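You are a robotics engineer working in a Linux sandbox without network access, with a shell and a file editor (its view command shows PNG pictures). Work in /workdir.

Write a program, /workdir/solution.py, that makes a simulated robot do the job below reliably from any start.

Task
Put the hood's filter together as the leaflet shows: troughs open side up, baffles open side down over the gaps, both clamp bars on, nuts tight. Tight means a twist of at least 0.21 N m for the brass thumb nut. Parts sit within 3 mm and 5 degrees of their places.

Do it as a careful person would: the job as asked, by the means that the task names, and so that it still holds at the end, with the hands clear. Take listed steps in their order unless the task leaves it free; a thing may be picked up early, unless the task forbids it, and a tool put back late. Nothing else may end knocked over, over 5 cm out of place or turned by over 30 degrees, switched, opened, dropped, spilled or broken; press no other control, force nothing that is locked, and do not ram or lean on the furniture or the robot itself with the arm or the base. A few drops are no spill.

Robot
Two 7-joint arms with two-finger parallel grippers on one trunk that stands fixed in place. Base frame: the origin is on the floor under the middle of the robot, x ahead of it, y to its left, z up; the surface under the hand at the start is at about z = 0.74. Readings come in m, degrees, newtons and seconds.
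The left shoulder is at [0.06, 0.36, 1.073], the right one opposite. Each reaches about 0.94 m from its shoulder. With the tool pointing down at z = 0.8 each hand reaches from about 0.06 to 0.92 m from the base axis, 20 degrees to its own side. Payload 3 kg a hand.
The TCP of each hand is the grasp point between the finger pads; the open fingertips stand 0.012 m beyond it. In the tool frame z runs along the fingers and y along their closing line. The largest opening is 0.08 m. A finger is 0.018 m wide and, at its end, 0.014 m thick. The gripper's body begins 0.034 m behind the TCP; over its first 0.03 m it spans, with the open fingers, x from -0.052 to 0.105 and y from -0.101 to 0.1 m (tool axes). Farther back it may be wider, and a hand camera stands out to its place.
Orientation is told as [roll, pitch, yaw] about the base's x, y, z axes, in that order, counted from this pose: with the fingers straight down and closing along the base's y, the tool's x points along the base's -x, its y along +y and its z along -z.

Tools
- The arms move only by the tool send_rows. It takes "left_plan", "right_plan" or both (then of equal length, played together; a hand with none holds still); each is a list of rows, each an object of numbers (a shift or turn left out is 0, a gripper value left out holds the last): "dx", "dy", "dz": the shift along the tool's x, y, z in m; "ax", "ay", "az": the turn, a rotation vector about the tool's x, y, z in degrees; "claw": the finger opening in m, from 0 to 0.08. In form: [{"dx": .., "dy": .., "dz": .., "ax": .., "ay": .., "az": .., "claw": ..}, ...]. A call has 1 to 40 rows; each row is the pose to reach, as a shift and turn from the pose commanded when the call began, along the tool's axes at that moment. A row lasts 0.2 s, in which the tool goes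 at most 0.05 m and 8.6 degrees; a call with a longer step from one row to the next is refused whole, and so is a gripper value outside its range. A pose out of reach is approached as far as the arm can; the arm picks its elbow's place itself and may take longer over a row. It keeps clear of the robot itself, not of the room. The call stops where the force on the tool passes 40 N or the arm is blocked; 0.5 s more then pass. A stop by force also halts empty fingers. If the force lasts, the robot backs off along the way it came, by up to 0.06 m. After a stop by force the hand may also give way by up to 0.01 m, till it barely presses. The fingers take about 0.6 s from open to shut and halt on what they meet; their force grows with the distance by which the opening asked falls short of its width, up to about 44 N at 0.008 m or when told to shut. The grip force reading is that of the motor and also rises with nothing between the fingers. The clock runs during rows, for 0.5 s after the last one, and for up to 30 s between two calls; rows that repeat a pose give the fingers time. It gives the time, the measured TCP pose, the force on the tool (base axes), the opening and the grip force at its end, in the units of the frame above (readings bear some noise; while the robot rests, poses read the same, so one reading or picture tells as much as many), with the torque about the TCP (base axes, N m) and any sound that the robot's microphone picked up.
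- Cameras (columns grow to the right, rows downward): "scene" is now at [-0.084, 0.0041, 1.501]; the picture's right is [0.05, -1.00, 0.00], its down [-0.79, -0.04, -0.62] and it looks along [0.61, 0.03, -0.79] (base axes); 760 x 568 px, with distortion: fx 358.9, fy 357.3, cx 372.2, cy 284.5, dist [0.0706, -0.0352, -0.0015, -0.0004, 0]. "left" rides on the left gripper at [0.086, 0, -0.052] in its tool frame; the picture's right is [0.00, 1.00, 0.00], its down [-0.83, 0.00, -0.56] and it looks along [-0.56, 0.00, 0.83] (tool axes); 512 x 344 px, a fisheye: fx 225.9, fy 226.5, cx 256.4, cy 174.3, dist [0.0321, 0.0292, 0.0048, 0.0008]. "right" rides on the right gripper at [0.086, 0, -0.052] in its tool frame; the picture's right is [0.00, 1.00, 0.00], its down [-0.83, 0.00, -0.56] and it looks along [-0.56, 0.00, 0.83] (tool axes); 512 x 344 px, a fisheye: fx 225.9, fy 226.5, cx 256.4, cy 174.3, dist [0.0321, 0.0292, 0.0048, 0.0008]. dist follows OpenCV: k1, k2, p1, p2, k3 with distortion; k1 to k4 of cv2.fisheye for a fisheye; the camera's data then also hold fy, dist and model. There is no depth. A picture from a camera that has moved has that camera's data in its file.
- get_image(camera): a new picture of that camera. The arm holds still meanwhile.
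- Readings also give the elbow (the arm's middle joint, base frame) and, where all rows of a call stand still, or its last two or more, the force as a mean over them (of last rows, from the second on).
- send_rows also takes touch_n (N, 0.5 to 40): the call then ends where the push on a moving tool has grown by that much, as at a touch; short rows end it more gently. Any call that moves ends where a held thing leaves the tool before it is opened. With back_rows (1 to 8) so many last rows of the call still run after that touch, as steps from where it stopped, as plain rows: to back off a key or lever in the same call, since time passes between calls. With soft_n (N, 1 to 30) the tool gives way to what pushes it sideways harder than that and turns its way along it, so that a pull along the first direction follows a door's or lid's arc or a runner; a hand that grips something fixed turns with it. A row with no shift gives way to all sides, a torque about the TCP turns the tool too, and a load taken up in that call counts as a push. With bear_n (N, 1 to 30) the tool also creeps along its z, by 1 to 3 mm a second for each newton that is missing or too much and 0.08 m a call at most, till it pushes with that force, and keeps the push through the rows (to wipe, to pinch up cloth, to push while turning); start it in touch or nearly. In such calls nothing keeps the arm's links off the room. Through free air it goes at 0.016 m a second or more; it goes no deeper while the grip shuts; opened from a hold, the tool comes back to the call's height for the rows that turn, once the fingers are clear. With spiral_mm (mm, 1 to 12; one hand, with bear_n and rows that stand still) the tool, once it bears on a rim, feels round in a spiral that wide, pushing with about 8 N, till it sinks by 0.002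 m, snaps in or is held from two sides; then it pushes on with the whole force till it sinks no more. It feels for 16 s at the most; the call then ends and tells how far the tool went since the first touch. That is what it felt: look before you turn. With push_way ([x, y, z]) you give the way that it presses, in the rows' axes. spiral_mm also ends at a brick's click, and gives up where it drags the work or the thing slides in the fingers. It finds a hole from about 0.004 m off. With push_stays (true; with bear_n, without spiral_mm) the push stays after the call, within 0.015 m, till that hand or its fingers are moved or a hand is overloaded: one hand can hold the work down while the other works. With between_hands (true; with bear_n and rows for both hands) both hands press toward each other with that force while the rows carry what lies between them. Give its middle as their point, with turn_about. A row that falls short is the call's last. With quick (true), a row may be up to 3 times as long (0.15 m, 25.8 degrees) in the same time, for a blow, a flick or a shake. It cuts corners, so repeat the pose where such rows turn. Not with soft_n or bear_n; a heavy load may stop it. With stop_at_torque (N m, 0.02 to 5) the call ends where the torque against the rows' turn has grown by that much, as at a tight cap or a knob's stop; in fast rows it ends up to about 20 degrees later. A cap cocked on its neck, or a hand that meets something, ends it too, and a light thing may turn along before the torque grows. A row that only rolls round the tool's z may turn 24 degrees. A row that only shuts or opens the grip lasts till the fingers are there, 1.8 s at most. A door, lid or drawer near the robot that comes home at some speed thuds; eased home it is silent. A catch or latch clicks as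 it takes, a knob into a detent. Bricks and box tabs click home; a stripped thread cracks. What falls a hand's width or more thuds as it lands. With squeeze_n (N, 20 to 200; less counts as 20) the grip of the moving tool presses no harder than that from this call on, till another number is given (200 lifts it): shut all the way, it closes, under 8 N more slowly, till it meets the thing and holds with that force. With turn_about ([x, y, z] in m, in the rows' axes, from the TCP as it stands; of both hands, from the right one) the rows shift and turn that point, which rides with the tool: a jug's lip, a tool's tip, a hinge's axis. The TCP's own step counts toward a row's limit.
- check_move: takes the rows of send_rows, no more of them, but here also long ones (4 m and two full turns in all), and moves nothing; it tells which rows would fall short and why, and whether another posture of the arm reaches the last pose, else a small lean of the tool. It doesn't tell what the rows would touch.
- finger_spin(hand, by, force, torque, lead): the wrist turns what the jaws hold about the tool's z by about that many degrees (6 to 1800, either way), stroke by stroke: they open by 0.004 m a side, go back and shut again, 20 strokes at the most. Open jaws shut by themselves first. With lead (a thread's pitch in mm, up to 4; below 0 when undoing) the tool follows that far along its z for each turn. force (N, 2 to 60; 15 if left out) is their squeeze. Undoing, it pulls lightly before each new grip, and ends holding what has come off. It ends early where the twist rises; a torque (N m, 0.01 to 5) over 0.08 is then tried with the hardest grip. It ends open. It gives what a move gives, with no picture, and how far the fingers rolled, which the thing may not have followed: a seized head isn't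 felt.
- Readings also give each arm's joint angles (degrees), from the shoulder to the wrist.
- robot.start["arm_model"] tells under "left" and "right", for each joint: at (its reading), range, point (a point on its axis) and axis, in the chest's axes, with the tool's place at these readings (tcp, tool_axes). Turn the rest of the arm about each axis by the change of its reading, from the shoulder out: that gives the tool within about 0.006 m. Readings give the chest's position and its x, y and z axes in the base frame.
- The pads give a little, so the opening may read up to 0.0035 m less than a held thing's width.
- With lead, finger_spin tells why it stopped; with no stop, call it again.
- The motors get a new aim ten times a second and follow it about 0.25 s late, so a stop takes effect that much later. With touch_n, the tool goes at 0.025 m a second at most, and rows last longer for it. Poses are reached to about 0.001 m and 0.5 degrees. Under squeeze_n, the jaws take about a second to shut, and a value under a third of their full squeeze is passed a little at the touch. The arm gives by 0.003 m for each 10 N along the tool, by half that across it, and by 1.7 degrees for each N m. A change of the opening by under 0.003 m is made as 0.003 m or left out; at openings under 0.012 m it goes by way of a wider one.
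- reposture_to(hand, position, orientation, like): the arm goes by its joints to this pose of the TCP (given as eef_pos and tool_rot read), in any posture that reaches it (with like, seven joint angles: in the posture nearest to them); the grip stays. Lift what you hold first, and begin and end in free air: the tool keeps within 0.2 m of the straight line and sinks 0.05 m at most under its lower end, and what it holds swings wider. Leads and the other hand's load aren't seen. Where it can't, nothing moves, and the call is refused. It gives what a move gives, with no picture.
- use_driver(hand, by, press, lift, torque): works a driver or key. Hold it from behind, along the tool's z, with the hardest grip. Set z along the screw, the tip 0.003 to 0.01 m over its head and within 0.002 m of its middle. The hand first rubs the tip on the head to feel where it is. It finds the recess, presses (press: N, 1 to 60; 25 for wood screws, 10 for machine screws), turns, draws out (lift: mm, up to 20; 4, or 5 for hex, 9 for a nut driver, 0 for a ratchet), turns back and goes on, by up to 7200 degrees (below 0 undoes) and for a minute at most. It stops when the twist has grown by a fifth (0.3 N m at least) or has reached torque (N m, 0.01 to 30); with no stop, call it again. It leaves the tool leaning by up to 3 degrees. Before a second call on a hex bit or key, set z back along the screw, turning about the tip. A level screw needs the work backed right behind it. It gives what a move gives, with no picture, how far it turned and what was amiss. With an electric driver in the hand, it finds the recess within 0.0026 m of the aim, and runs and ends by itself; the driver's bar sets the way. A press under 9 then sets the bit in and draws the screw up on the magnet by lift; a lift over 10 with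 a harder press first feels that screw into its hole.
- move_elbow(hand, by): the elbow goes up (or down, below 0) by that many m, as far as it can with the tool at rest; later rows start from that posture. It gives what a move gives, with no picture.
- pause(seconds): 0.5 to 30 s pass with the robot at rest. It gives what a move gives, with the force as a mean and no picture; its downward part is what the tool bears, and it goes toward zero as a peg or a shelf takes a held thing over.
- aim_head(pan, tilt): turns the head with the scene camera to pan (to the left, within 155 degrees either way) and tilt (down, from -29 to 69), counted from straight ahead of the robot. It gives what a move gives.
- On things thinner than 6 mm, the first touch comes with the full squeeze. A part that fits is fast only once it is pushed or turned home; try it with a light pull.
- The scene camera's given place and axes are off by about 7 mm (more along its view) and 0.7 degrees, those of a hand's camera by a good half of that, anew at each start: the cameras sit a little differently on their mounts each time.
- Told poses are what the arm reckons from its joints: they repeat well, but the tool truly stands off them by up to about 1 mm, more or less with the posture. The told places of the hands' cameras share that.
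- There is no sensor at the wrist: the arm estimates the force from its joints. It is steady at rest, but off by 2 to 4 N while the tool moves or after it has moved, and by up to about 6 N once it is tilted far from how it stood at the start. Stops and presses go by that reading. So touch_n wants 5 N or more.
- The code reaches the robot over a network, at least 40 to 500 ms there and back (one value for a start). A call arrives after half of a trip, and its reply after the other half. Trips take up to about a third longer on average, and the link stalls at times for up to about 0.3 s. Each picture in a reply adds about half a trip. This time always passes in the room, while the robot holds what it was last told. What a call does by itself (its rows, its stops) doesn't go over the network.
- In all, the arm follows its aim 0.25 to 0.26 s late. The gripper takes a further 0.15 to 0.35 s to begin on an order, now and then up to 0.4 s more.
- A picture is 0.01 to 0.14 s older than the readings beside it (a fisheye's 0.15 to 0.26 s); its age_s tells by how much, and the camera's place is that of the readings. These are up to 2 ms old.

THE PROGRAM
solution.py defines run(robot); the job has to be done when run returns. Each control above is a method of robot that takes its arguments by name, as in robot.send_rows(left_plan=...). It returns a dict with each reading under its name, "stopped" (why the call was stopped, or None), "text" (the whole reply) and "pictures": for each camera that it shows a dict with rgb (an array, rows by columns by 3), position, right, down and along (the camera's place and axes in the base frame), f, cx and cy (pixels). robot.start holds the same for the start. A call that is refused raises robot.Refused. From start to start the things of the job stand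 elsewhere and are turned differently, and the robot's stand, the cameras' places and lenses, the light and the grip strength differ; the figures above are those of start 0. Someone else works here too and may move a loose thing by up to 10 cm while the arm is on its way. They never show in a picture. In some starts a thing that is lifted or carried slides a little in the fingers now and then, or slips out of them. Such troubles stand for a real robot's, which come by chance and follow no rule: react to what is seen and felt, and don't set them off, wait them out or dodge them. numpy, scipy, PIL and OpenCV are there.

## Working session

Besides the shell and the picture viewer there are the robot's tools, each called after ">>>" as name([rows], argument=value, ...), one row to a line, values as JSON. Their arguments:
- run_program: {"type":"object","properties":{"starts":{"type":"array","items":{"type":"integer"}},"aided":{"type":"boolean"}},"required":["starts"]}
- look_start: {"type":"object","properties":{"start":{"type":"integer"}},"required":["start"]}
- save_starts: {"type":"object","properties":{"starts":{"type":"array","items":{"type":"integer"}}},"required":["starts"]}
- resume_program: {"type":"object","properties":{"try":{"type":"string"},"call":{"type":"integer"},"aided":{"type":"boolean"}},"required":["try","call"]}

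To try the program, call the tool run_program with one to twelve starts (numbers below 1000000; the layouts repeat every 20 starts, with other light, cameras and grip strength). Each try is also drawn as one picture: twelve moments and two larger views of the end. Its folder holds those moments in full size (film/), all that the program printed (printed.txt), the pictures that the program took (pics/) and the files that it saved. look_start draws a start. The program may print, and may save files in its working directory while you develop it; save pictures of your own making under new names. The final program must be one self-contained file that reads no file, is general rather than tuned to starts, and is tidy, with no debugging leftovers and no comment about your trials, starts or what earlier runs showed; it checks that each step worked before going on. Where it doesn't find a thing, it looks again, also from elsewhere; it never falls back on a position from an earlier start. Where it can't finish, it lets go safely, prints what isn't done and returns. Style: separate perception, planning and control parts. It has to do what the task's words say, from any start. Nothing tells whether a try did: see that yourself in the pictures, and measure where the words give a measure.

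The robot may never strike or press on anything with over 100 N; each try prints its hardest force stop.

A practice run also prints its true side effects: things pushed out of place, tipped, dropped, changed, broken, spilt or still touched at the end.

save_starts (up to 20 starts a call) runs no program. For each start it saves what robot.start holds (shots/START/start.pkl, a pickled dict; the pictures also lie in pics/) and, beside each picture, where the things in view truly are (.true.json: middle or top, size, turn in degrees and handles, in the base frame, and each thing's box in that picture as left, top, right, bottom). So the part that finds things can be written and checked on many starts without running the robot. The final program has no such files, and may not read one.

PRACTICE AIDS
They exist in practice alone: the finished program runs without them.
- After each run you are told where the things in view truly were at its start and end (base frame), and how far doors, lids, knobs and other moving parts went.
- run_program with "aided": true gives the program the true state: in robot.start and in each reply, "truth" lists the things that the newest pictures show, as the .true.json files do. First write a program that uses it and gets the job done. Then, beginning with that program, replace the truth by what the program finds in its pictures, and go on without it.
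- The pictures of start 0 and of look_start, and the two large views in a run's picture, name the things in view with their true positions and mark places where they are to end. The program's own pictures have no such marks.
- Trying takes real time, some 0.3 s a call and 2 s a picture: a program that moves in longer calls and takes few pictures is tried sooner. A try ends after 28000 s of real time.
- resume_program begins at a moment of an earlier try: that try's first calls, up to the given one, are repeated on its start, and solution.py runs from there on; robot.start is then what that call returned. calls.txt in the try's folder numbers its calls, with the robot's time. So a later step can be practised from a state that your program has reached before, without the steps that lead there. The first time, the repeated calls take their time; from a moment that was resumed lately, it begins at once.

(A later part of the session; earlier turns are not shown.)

```bash
cd /workdir && ls && ls src dev && wc -l src/* && cat dev/build.sh dev/mk.sh dev/x_batch.py dev/hooks.py
```

```text
__pycache__
dev
pics
runs
shots
solution.py
src
start0
tmp
dev:
base.py
build.sh
cases.py
col.py
ed.py
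edit.py
ex1.py
ex2.py
ex3.py
ex4.py
fit0.py
geo.py
hooks.py
lay.py
lg.sh
lgs.sh
lib.py
mk.sh
resume.py
sheet.py
short.py
sv1.py
t1.py
t10.py
t11.py
t12.py
t13.py
t14.py
t15.py
t16.py
t2.py
t20.py
t21.py
t22.py
t23.py
t24.py
t25.py
t26.py
t3.py
t30.py
t31.py
t32.py
t33.py
t34.py
t35.py
t36.py
t4.py
t40.py
t41.py
t42.py
t43.py
t5.py
t50.py
t51.py
t52.py
t53.py
t54.py
t55.py
t6.py
t7.py
t8.py
t9.py
tq.py
v.py
v2.py
v3.py
x5.py
x_batch.py
x_drops.py

src:
a_head.py
b_shapes.py
c_find.py
c_see.py
c_world.py
d_kin.py
d_plan.py
e_arm.py
f_job.py
  102 src/a_head.py
  184 src/b_shapes.py
  176 src/c_find.py
  285 src/c_see.py
  224 src/c_world.py
  159 src/d_kin.py
  179 src/d_plan.py
  119 src/e_arm.py
  447 src/f_job.py
 1875 total
#!/bin/bash
cd /workdir
cat src/a_head.py src/b_shapes.py src/c_see.py src/c_find.py src/c_world.py src/d_kin.py src/d_plan.py src/e_arm.py src/f_job.py | python -c "
import sys,re
s=sys.stdin.read(); s=re.sub(r'\n+(# ={20,}\n# [A-Z])',r'\n\n\n\1',s); sys.stdout.write(s)" > solution.py
if [ "$1" != final ]; then cat dev/hooks.py >> solution.py; [ -n "$1" ] && cat "$1" >> solution.py; fi
python -m py_compile solution.py && wc -l solution.py
#!/bin/bash
cd /workdir; python - <<'P' > tmp/extra.py
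import json
print('LAYOUTS =',[[t['centre'] for t in json.load(open(f'shots/{s}/pics/000_scene.true.json'))['things'] if t['name']=='filter frame'][0] for s in range(20)])
P
cat $1 >> tmp/extra.py; dev/build.sh tmp/extra.py; head -1 tmp/extra.py | cut -c1-700
import os
ABORT = 14
def layout(job):
    f = [t for t in job.robot.start['truth'] if t['name'] == 'filter frame'][0]
    return min(range(20), key=lambda i: np.linalg.norm(np.array(LAYOUTS[i]) - f['centre']))
def force_free(job):
    done, old = set(), Job.take
    def take(job, grasp):
        part = grasp.part
        if part.shape is NUT or part.shape.name in done: return old(job, grasp)
        done.add(part.shape.name); real = job.world.gaps_beside(part); note('FORCED FREE', real, pf(part.pose), true_of(part.shape.name, part.pose))
        job.world.gaps_beside = lambda p: (0.005, 0.035) if real[1] > real[0] else (0.035, 0.005)
        job.world.failures.append((job.arm.side, grasp.tool)); job.free(grasp); del job.world.gaps_beside
        note('after', tf(job.arm.pose), job.arm.stopped); job.arm.look(); note('FREED', true_of(part.shape.name, part.pose))
        raise Trouble('forced free')
    Job.take = take
def torque_test(job, place, first):
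    job.use(job.arm or job.arms[0]); arm, robot = job.arm, job.robot
    def truth():
        t = robot.get_image(camera=arm.side)['truth']
        f = [x['yaw'] for x in t if x['name'].endswith('frame')]
        n = [x['yaw'] for x in t if x['name'].endswith('nut') and np.linalg.norm(x['centre'] - arm.pose.p) < .05]
        return f'frame {f} nut {n} rel {n[0] - f[0]:.1f}' if f and n else f'{f} {n}'
    def say(tag, look=False):
        r = arm.reply
        note('TQ', tag, 'yaw', r[arm.side + '_tool_rot'][2], 'T', r[arm.side + '_torque'][2], 'G', r[arm.side + '_grip_force'], 'STOP' if r['stopped'] else '', truth() if look else '')
    def over():
        job.rise(); tool, pics = job.stand_over(place, 0.006)
        ok, pose = job.world.find_nut_on(place, pics, 0.006)
        job.reach_down(Pose(pose.p + 0.0085 * UP, tool.R))
    def steps():
        for k in range(3): arm.send([{'az': 0.5}]); say('free')
        arm.send([{'claw': 0.0}]); say('gripped', True)
        for k in range(10): arm.send([{'az': 0.4}]); say('step', k % 2)
        arm.rest(); say('rest'); arm.rest(); say('rest')
        for k in range(2): arm.send([{'az': 1.0 * (j + 1)} for j in range(5)]); say('5deg', True)
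        arm.grip(0.038); say('open', True)
    def ladder():
        for t in (0.15, 0.2, 0.25, 0.3, 0.35, 0.42, 0.5):
            arm.send([{'az': 1.0}]); arm.send([{'claw': 0.0}]); y = arm.reply[arm.side + '_tool_rot'][2]
            arm.send([{'az': 0.5 * (j + 1)} for j in range(20)], stop_at_torque=t); say(f'ladder {t} from {y}', True); stopped = arm.stopped
            arm.grip(0.038)
            if not stopped: break
    over(); say('begin ' + place.name, True)
    (steps if first else ladder)(); over(); (ladder if first else steps)(); job.rise()
_tighten = Job.tighten
def tighten(job, place):
    try: _tighten(job, place)
    except Trouble as e:
        if 'come tight' not in str(e): raise
        note('NOT TIGHT, accepted'); job.world.tight.append(place)
    torque_test(job, place, place is FAR_NUT)
Job.tighten = tighten
_run = Job.run
def batch(job):
    global TORQUE
    k = layout(job); TORQUE = 0.25 if k in (3, 9, 14, 18) else 0.3 if k in (10, 7, 17, 4) else 0.35
    note('layout', k, TORQUE)
    if k in (16, 4, 9): force_free(job)
    _run(job)
Job.run = batch


# ---------------- development hooks ----------------
import pickle, traceback, builtins, time
LOG = open('log.txt', 'w'); NOW = {'t': 0, 'n': 0, 'truth': [], 'pic': 0}
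def note(*a): print(f"[{NOW['n']} {NOW['t']:.0f}s]", *a, file=LOG, flush=True)
def print(*a, **k):
    if 'file' in k: return builtins.print(*a, **k)
    note('>>>>', *a); builtins.print(f"[{NOW['n']} {NOW['t']:.0f}s]", *a); NOW['pic'] += 1
    if NOW['pic'] >= ABORT: raise Abort()
class Abort(Exception): pass
ABORT = 8
def pf(pose):
    e = Rotation.from_matrix(pose.R).as_euler('xyz', degrees=True)
    return f'({pose.p[0]*1000:.1f},{pose.p[1]*1000:.1f},{pose.p[2]*1000:.1f}|{e[0]:.1f},{e[1]:.1f},{e[2]:.1f})'
def sf(step): return '(' + ','.join(f'{v:.1f}' for v in step * [1000, 1000, 1000, 57.3, 57.3, 57.3]) + ')'
def tf(pose): return pf(Pose(pose.p, pose.R @ TOOL_DOWN))
def true_of(name, pose):
    c = [t for t in NOW['truth'] if t['name'].split()[-1] == name]
    if not c: return ''
    t = min(c, key=lambda t: np.linalg.norm(t['centre'] - pose.p))
    d = (pose.p - t['centre']) * 1000
    return f" err {d[0]:.1f},{d[1]:.1f},{d[2] + 21 * (name == 'frame'):.1f} /{wrap(pose.yaw - t['yaw'], 90):.1f} T{t['tilt']},{t['centre'][2]*1000:.0f}"
class Recorder:
    def __init__(self, robot):
        self.r, self.start, self.Refused = robot, robot.start, robot.Refused
        self.f = open('rec.pkl', 'wb'); pickle.dump(robot.start, self.f); NOW['truth'] = robot.start.get('truth', [])
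    def __getattr__(self, name):
        def call(**k):
            NOW['n'] += 1
            try: r = getattr(self.r, name)(**k)
            except self.Refused as e:
                note('REFUSED', name, str(e)[:200]); pickle.dump((name, k, 'refused'), self.f); raise
            pickle.dump((name, k, r), self.f); self.f.flush()
            NOW['t'] = r.get('t', NOW['t'])
            if name == 'get_image': NOW['truth'] = r.get('truth', [])
            said = [l for l in r.get('text', '').split('\n') if any(w in l.lower() for w in ('sound', 'heard', 'spiral', 'rolled', 'strokes', 'stopped', 'short', 'felt', 'first touch'))]
            said = [l for l in said if 'as much as was asked' not in l]
            if said or name in ('finger_spin',): note('  ', name, ' / '.join(said)[:330])
            return r
        return call
def spy(owner, name, say):
    old = getattr(owner, name) if not isinstance(owner, dict) else owner[name]
    def new(*a, **k):
        r = old(*a, **k); s = say(r, *a, **k)
        if s: note(name, s); LAST.clear()
        return r
    setattr(owner, name, new) if not isinstance(owner, dict) else owner.__setitem__(name, new)
CAM = Pose((0.086, 0, -0.052), np.array([[0, 1, 0], [-.8256, 0, -.5643], [-.5643, 0, .8256]]).T)
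G = globals(); LAST = []
spy(G, 'fit', lambda r, *a, **k: LAST.append(r) or LAST.__delitem__(slice(0, -3)))
sup = lambda n: ' sup ' + ','.join(f'{f.support:.2f}|{f.latest:.2f}|{f.ends:.2f}/{f.count}' for f in LAST[-n:])
spy(G, 'locate_part', lambda r, P, s, *a: f'{s.name} n{len(P)} {pf(r.pose)} sup {r.support:.2f}|{r.latest:.2f}|{r.ends:.2f}/{r.count}' + true_of(s.name, r.pose))
spy(G, 'locate_held', lambda r, P, s, h, *a, **k: f'{s.name} ' + (tf(r) + true_of(s.name, P.tool @ r) if r else 'NONE') + sup(2))
spy(G, 'calibrate', lambda r, S, m, g: f'mount {pf(CAM.inv() @ r[0])} frame {pf(r[1])} worst {r[2]:.1f} sup {[round(float(f.support), 2) for _, f in S]}' + true_of('frame', r[1]))
spy(World, 'take_overview', lambda r, w, p: pf(w.frame) + (' leaf ' + pf(w.frame.inv() @ w.leaflet) if w.leaflet else '') + f' draw {draw_needed(w)*1000:.0f}')
spy(G, 'plan_pick', lambda r, *a: f'{r.arm.side} {r.grasp.part.shape.name} {tf(r.grasp.tool)} cost {r.grasp.cost:.0f}/{r.cost:.0f} lean {r.grasp.lean} to {tf(r.destination)}' if r else 'NONE')
spy(World, 'track_frame', lambda r, w, P, *a: f'{r} n{len(P)} {pf(w.frame)}' + sup(3) + true_of('frame', w.frame))
spy(World, 'find_nut_on', lambda r, w, pl, P, drop: f'{pl.name} {r[0]} {sf((w.frame @ pl.seat).step_to(r[1]))} drop {drop*1000:.1f}' + sup(1) + true_of('nut', r[1]))
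spy(World, 'survey', lambda r, w, p, s, e: ' '.join(f'{x.shape.name[:3]}{x.score:.2f}({x.pose.p[0]:.2f},{x.pose.p[1]:.2f})' for x in w.loose if x.shape in kin_of(s)))
spy(G, 'find_fallen', lambda r, p, b, s, f: r and pf(r) + true_of(s.name, r))
spy(Job, 'lower', lambda r, j, pl, tool: f'{pl.name} {r*1000:.1f} rest {sf(tool.step_to(j.arm.pose))} w {j.arm.width} F {j.arm.reply[j.arm.side+"_ft_force"]}')
spy(Job, 'feel_top', lambda r, j, pl, pose: f'{pl.name} {r[0]} excess {(r[1].p[2] - TABLE - pl.seat.p[2])*1000:.1f}')
spy(Arm, 'grip', lambda r, a, o: f'{o} -> {a.width} at {tf(a.pose)}')
spy(Arm, 'move', lambda r, a, *g, **k: not r and 'touch_n' not in k and f'fell short {sf(g[-1].step_to(a.pose))} {k} q {np.degrees(a.joints).round().tolist()}')
# checkpoints for resume_program
SHAPES = {s.name: s for s in (TROUGH, BAFFLE, BAR, NUT)}
raw = lambda p: None if p is None else (p.p.tolist(), p.R.tolist())
cook = lambda r: None if r is None else Pose(*r)
def dump_state(job):
    w = job.world
    return dict(frame=raw(w.frame), leaflet=raw(w.leaflet), shift=w.scene_shift.tolist(), seated=[p.name for p in w.seated], tight=[p.name for p in w.tight],
                mounts=[raw(a.mount) for a in job.arms],
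                arm=job.arm and job.arms.index(job.arm), draws=job.draws)
def load_state(job, s):
    w = job.world; by = {p.name: p for p in PLACES}
    w.frame, w.leaflet, w.scene_shift = cook(s['frame']), cook(s['leaflet']), np.array(s['shift'])
    w.seated, w.tight = [by[n] for n in s['seated']], [by[n] for n in s['tight']]
    for a, m in zip(job.arms, s['mounts']): a.mount = cook(m)
    job.arm = None if s['arm'] is None else job.arms[s['arm']]
    job.ready, job.draws = True, s['draws']
_advance = Job.advance
def advance(job, place):
    note('==== ' + place.name)
    with open('states.txt', 'a') as f: builtins.print(NOW['n'], repr(dump_state(job)), file=f)
    return _advance(job, place)
Job.advance = advance
STATE = None
def run(robot):
    try:
        if STATE:
            robot.start['arm_model'] = STATE['arm_model']
            robot.start['pictures'] = {s: dict(position=[0, 0, 0], right=[1, 0, 0], down=[0, 1, 0], along=[0, 0, 1]) for s in ('left', 'right')}
        job = Job(Recorder(robot))
        if STATE: load_state(job, STATE); NOW['n'] = STATE['n']
        job.run()
    except Abort: pass
    except Exception:
        note(traceback.format_exc()); raise
```

```bash
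cd /workdir && cat src/f_job.py
```

```text
# ======================================================================================
# Control: the job
# ======================================================================================

LOW_HOVER = 0.025                           # height of the last look before a part goes in
SEAT_TOLERANCE = 0.0027
TORQUE = 0.35                               # N m, with a margin over the 0.21 that counts as tight
THREAD_PITCH = 1.0                          # mm
MOST_TROUBLES = 12                          # for one place


class Trouble(Exception):
    """A step did not work. The job goes on from what can be seen."""


class Job:
    def __init__(self, robot):
        self.robot, self.world = robot, World()
        self.arms = [Arm(robot, "left"), Arm(robot, "right")]
        self.arm = None                     # the arm at work; the other one is parked
        self.held = self.hold = None        # the part in its hand, and its pose in the tool's axes
        self.origin = None                  # where on the table that part lay
        self.ready, self.draws = False, 0

    # ---- moving about ----

    def use(self, arm):
        if self.arm is not arm:
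            self.park()
        self.arm = arm

    def park(self):
        if self.arm:
            self.rise()
            if not self.go(self.arm.home):
                raise Trouble(f"the {self.arm.side} arm does not get out of the way")
            self.arm.relax()
        self.arm = None

    def rise(self):
        if self.arm.pose.p[2] < TABLE + 0.078:
            self.arm.move(self.arm.pose.at_height(TABLE + 0.09))

    def go(self, goal, then=(), claw=None):
        """Travels to a pose in free air. False if the arm did not get there."""
        arm, points = self.arm, HAND_POINTS
        if self.held:
            half = np.array([self.held.shape.length, self.held.shape.width, self.held.shape.height]) / MM / 2
            points = np.concatenate([points, self.hold.apply(box_points(*zip(-half, half)))])
        arrived = arm.travel(way_round(arm.side, arm.pose, goal, self.world.leaflet, points), then, claw)
        self.check_grip()
        return arrived

    def check_grip(self):
        if self.held and self.arm.stopped:
            self.arm.rest()
        if self.held and not self.arm.holds(self.held.shape):
            raise Trouble(f"the {self.held.shape.name} slipped out of the fingers")

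    def look(self):
        picture = self.arm.look()
        self.check_grip()
        if self.held:
            picture.load = [(self.held.shape, picture.tool @ self.hold)]
        return picture

    # ---- looking around ----

    def scene_pictures(self):
        """Pictures of the table from the head, turned a little further for each new one."""
        self.park()
        for pan, tilt in ((0, 52), (20, 56), (-20, 56)):
            self.robot.aim_head(pan=pan, tilt=tilt)
            data = self.robot.get_image(camera="scene")["pictures"]["scene"]
            yield Picture(data, told_camera(data).shifted(self.world.scene_shift))

    def hand_pictures(self):
        """Pictures of each side of the table from a hand."""
        for arm in self.arms:
            self.use(arm)
            for x, y in ((0.42, 0.32), (0.56, 0.36), (0.45, 0.05)):
                self.go(tool_pose((x, y * arm.sign, 0.97), 0, 15), claw=0.08)
                yield self.look()

    def prepare(self):
        """Finds the frame and the leaflet, and learns how the hands' cameras sit."""
        world = self.world
        for arm in self.arms:
            self.use(arm)
        for picture in chain(self.scene_pictures(), self.hand_pictures()):
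            world.frame = find_frame(picture)
            if world.frame:
                world.leaflet = find_leaflet(picture, world.frame)
                break
        else:
            raise Trouble("the frame is not in sight")
        for arm in reversed(self.arms):
            self.use(arm)
            self.calibrate(arm)
        self.ready = True

    def calibrate(self, arm):
        world, sightings = self.world, []
        for yaw in (0, -90 * arm.sign, -180 * arm.sign):
            view = tool_pose(world.frame.apply([-0.01, 0, 0.14]), world.frame.yaw + yaw)
            self.go(view.shifted(0.035 * view.R[:, 0]), claw=0.08)
            picture = self.look()
            guess = find_frame(picture, world.frame) or world.frame
            found = fit([picture], FRAME, guess, spread_of(6, 6, 6, 0.6, 0.6, 2))
            if found.support < SURE[FRAME]:
                raise Trouble("the frame is not where it was seen")
            world.frame = Pose.flat(*found.pose.p[:2], TABLE, found.pose.yaw)
            sightings.append((picture, found))
        mount, frame, worst = calibrate(sightings, arm.mount, world.frame)
        if worst > 6:
            raise Trouble("the frame moved between the looks at it")
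        arm.mount, world.frame = mount, frame
        world.front_view = sightings[0][0]
        world.front_view.camera = world.front_view.tool @ mount

    def survey(self, shape):
        """Looks over the table, from more and more places, till a part of the shape shows."""
        world = self.world
        earlier, world.loose = world.loose, []
        for k, picture in enumerate(chain(self.scene_pictures(), self.hand_pictures())):
            if k == 0:
                world.take_overview(picture)
            world.survey(picture, shape, earlier)
            if world.candidates(shape):
                return

    def see_frame(self, pictures):
        """Adds a picture to the list and finds the frame in it, from higher up if need be."""
        pictures.append(self.look())
        if self.world.track_frame(pictures):
            return
        for height in (0.13, 0.2):
            self.rise()
            self.go(tool_pose(self.world.frame.apply([-0.04, 0, height]), self.world.frame.yaw))
            pictures[:] = [self.look()]
            if self.world.track_frame(pictures):
                return
        raise Trouble("the frame is not in sight")

    # ---- picking ----

    def pick(self, place):
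        """Takes a part for the place and lifts it; gives the plan that it followed."""
        world = self.world
        felt = [part for part in world.loose if part.felt]
        if not felt:
            self.survey(place.shape)
        plan = plan_pick(world, self.arms, felt or world.candidates(place.shape), place,
                         lambda arm: 10.0 * (arm is not self.arm))
        if plan is None:
            world.loose = []
            raise Trouble(f"no {place.shape.name} is in sight and in reach")
        self.use(plan.arm)
        if felt:
            self.go(plan.grasp.hover, [plan.grasp.tool], GRIPS[place.shape].opening)
        else:
            plan = self.approach(plan, place)
        self.take(plan.grasp)
        return plan

    def approach(self, plan, place):
        """Looks at the part from aside and from above, till the hand stands over its grasp."""
        world, arm, part = self.world, self.arm, plan.grasp.part
        hover, pictures, misses = plan.grasp.hover, [], 0
        view = hover @ Pose((0, math.copysign(0.035, hover.R[:, 1] @ arm.kinematics.outward(hover)), -0.035))
        for _ in range(6):
            self.go(view, [plan.grasp.tool], GRIPS[part.shape].opening)
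            pictures = pictures[-1:] + [self.look()]
            if not world.examine(part, pictures):
                misses += 1
                if misses > 1:
                    break
                view, pictures = plan.grasp.hover @ Pose((0.05, 0, -0.11)), []
                continue
            if part.shape is not place.shape:
                raise Trouble(f"what looked like a {place.shape.name} is a {part.shape.name}")
            if part.shape is NUT and sits_squarely(part.pose, world.frame @ place.seat):
                world.seated.append(place)
                raise Trouble("the nut is on its stud after all")
            plan = plan_pick(world, self.arms, [part], place, lambda other: 30.0 * (other is not arm))
            if plan is None or plan.arm is not arm:
                raise Trouble(f"the {part.shape.name} is not in good reach of the {arm.side} hand")
            view = plan.grasp.hover
            if len(pictures) == 2 and arm.near(view, 0.015, 15):
                self.go(view, [plan.grasp.tool])
                return plan
        world.loose.remove(part)
        if misses > 1:
            world.blanks.append(part)
        else:
            world.failures.append((arm.side, plan.grasp.tool))
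        raise Trouble(f"the hand does not get over the {part.shape.name}")

    def take(self, grasp):
        world, arm, part = self.world, self.arm, grasp.part
        felt, part.felt = part.felt, False
        world.failures.append((arm.side, grasp.tool))
        if arm.move(grasp.tool.backed(0.028), claw=GRIPS[part.shape].opening):
            arm.feel_to(grasp.tool, 0.004, 8)
        if not arm.near(grasp.tool, 0.005, 3):
            if arm.stopped and part.shape is not NUT and not world.on_frame(part.pose):
                self.free(grasp)
            raise Trouble(f"the fingers do not get down beside the {part.shape.name}")
        arm.grip(0.0)
        hold = arm.holds(part.shape) and arm.pose.inv() @ grasp.tool @ grasp.hold
        if hold and not felt:
            hold = locate_held(arm.look(), part.shape, hold, world.assembly(), fresh=True)
        if not hold:
            arm.grip(GRIPS[part.shape].opening)
            raise Trouble(f"the fingers did not shut on the {part.shape.name} as planned")
        world.failures.pop()
        world.loose.remove(part)
        self.held, self.hold = part, hold
        if not world.on_frame(part.pose):
            self.origin = arm.pose @ hold
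        arm.move(arm.pose.raised(0.012), arm.pose.raised(HOVER))
        self.check_grip()

    def free(self, grasp):
        """Draws a part away from a neighbour that leaves a finger no room, with the finger tips on its top."""
        arm, part = self.arm, grasp.part
        right, left = self.world.gaps_beside(part)
        if min(right, left) < 0.022 and abs(left - right) > 0.008:
            middle = Pose(part.pose.p, grasp.tool.R).backed(FINGER_TIP)
            arm.move(grasp.tool.backed(0.035), middle.backed(0.03))
            arm.grip(0.0)
            arm.feel_to(middle.backed(-0.009), 0.02, 6)
            arm.move(arm.pose.shifted((left - right) / 2 * part.pose.R[:, 1]), stride=CREEP, bear_n=8)
            self.world.failures.pop()
            part.picture = None

    # ---- placing ----

    def let_go(self, opening):
        """Opens the fingers and draws back; gives the pose in which the part was left."""
        pose = self.arm.pose @ self.hold
        self.held = None
        self.arm.grip(opening)
        self.arm.move(self.arm.pose.backed(0.02), self.arm.pose.backed(0.02).raised(HOVER - 0.02))
        return pose

    def set_down(self, tool):
        """Lays the held part on the table."""
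        self.go(tool.raised(HOVER), [tool])
        self.arm.move(tool.raised(0.02))
        self.arm.feel_to(tool.raised(-0.016), 0.024, 6)
        self.let_go(GRIPS[self.held.shape].opening)

    def aim(self, place, tool, pictures, hold_shows=True):
        """Looks at the held part and its place together; gives the tool pose that seats it."""
        self.see_frame(pictures)
        if hold_shows:
            things = [(BACKDROP, self.world.frame)] if place.shape in CHANNELS else self.world.assembly()
            hold = locate_held(pictures[-1], place.shape, self.hold, things)
            if hold is None:
                raise Trouble(f"the {place.shape.name} does not show in the fingers as it should")
            self.hold = hold
        tools = seat_tools(self.arm.side, self.world.frame @ place.seat, self.hold)
        tool = max(tools, key=lambda each: each.R[:, 0] @ tool.R[:, 0])
        if angle_between(tool.R[:, 2], -UP) > 14:
            raise Trouble(f"the {place.shape.name} has turned in the fingers")
        return tool

    def line_up(self, place, tool):
        """Brings the held part just over its place; gives the tool pose that seats it."""
        arm = self.arm
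        for attempt in range(4):
            self.rise()
            self.go(lookout(self.world.frame, place, tool, HOVER), [tool.raised(HOVER), tool])
            pictures, planned = [], tool
            tool = self.aim(place, tool, pictures)
            change = np.linalg.norm(tool.p - planned.p)
            if change < 0.015:
                arm.move(tool.raised(HOVER - 0.012), tool.raised(LOW_HOVER))
                if attempt < 2 or change > 0.004:
                    tool = self.aim(place, tool, pictures, hold_shows=place.shape not in CHANNELS)
                if arm.near(tool.raised(LOW_HOVER), 0.004, 2.5):
                    return tool
        raise Trouble(f"the {place.shape.name} does not stay over its place")

    def lower(self, place, tool):
        """Feels the held part down, round about if it catches; gives how far above its seat the hand ends."""
        arm = self.arm
        arm.move(tool.raised(LOW_HOVER - 0.003))
        arm.feel_to(tool.raised(-0.005), 0.0085, 6)
        self.check_grip()
        if arm.pose.p[2] - tool.p[2] > 0.0035 or place.shape is NUT:
            arm.send([{"dz": 0.0}] * 2, bear_n=8, spiral_mm=4)
            self.check_grip()
        return arm.pose.p[2] - tool.p[2]

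    def insert(self, place, tool):
        """Sets the held part into its place. A hand that ends a little high may hold a part that has slid."""
        for allowed in (0.0035, 0.0105, 0.0105):
            tool = self.line_up(place, tool)
            if self.lower(place, tool) < allowed:
                return
        raise Trouble(f"the {place.name} does not go into its place")

    def feel_top(self, place, pose):
        """Whether the middle of a part that was left at this pose is as high as it should be; also its pose."""
        arm, seat = self.arm, pose.at_height(TABLE + place.seat.p[2])
        tool = tool_pose(seat.raised(place.shape.height / 2 + FINGER_TIP).p, split_yaw(arm.side, arm.pose.R)[0])
        arm.grip(GRIPS[place.shape].feel)
        arm.move(tool.raised(0.022))
        arm.feel_to(tool.raised(-0.012), 0.0145, 6)
        excess = arm.pose.p[2] - tool.p[2]
        self.rise()
        return abs(excess) < SEAT_TOLERANCE, Pose.flat(*seat.raised(excess).p, pose.yaw)

    def fill(self, place):
        plan = self.pick(place)
        if plan.grasp.lean is not None:
            return self.set_down(plan.destination)
        self.insert(place, plan.destination)
        pose = self.let_go(GRIPS[place.shape].release)
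        if place.shape is not NUT:          # a nut is looked at before it is turned
            right, pose = self.feel_top(place, pose)
            if not right:
                self.world.loose.append(Part(place.shape, pose, felt=True))
                raise Trouble(f"the {place.name} does not sit right")
        self.world.seated.append(place)

    # ---- making room and tightening ----

    def stand_over(self, place, drop=0.0):
        """Looks at a seated part from near by; gives the tool pose that grasps it, and the picture."""
        arm, grip = self.arm, GRIPS[place.shape]

        def grasp():
            seat = (self.world.frame @ place.seat).raised(grip.rise - drop)
            tool = seat_tools(arm.side, seat, Pose(R=TOOL_DOWN))[0]
            return tool_pose(tool.p, split_yaw(arm.side, tool.R)[0])

        for _ in range(4):
            planned, pictures = grasp(), []
            self.go(lookout(self.world.frame, place, planned, 0.04), [planned], grip.opening)
            self.see_frame(pictures)
            if np.linalg.norm(grasp().p - planned.p) < 0.015:
                self.go(grasp().raised(0.035), [grasp()])
                self.see_frame(pictures)
                if arm.near(grasp().raised(0.035), 0.005, 3):
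                    return grasp(), pictures
        raise Trouble(f"the hand does not get over the {place.name}")

    def reach_down(self, tool):
        self.arm.move(tool.raised(0.025))
        self.arm.feel_to(tool, 0.003, 8)
        if not self.arm.near(tool, 0.003, 3):
            raise Trouble("the fingers met something on the way down")

    def make_room(self):
        """Draws the frame away from the leaflet, by its near bar."""
        self.use(self.arm or self.arms[0])
        self.reach_down(self.stand_over(NEAR_BAR)[0])
        arm, shift = self.arm, -draw_needed(self.world) * self.world.leaflet.R[:, 0]
        arm.grip(0.0)
        if arm.holds(BAR):
            arm.move(arm.pose.shifted(shift), touch_n=25)
            self.world.frame = self.world.frame.shifted(shift)
        arm.grip(GRIPS[BAR].release)
        self.rise()
        self.see_frame([])

    def spin(self, turns, force):
        """Turns the nut between the fingers; gives the turns made and whether it has come tight."""
        arm = self.arm
        arm.read(self.robot.finger_spin(hand=arm.side, by=360 * turns, force=force, torque=TORQUE, lead=THREAD_PITCH))
        return arm.reply.get("fingers rolled", 0) / 360, "torque asked" in (arm.stopped or "")

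    def tighten(self, place):
        """Runs a nut down its stud in a few goes, looking at it before each."""
        self.use(self.arm or self.arms[0])
        drop, tight = 0.0, False
        for turns, force in ((1, 20), (3, 40), (3, 40), (1, 60), (1, 60), (0, 0)):
            tool, pictures = self.stand_over(place, drop)
            right, pose = self.world.find_nut_on(place, pictures, drop)
            if not right:
                self.world.seated.remove(place)
                raise Trouble(f"the {place.name} is not on its stud")
            drop = float(np.clip(TABLE + place.seat.p[2] - pose.p[2], 0, NUT_RUN))
            if tight and drop > NUT_RUN - 0.002:
                return self.world.tight.append(place)
            if turns:
                self.reach_down(Pose(pose.p, tool.R).raised(GRIPS[NUT].rise))
                made, tight = self.spin(turns, force)
                drop = min(drop + made * THREAD_PITCH * MM, NUT_RUN)
                self.arm.grip(GRIPS[NUT].release)
                self.rise()
        raise Trouble(f"the {place.name} does not come tight")

    # ---- the whole job ----

    def recover(self):
        """Frees the hand after a step that did not work."""
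        if self.held and self.arm.holds(self.held.shape):
            self.rise()
            with suppress(Trouble):
                self.set_down(self.origin @ self.hold.inv())
        self.held = None
        if self.arm:
            self.rise()

    def insist(self, step, done):
        """Repeats a step till it is done. False if it keeps going wrong."""
        for _ in range(MOST_TROUBLES):
            if done():
                break
            try:
                step()
            except (Trouble, self.robot.Refused) as trouble:
                print(f"Trying again: {trouble}.")
                self.recover()
        return done()

    def advance(self, place):
        """The next step towards having the place done."""
        world = self.world
        if place in world.seated:
            return self.tighten(place)
        if place in (FAR_BAR, FAR_NUT) and draw_needed(world) > 0.008 and self.draws < 2:
            self.draws += 1
            self.make_room()
        self.fill(place)

    def finished(self, place):
        return place in (self.world.tight if place.shape is NUT else self.world.seated)

    def run(self):
        if self.insist(self.prepare, lambda: self.ready):
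            for place in PLACES:
                if not self.insist(lambda: self.advance(place), lambda: self.finished(place)):
                    break
        self.insist(self.park, lambda: self.arm is None)
        missing = [place.name for place in PLACES if not self.finished(place)]
        print("Not done: " + ", ".join(missing) + "." if missing else "The filter is assembled.")


def run(robot):
    Job(robot).run()
```

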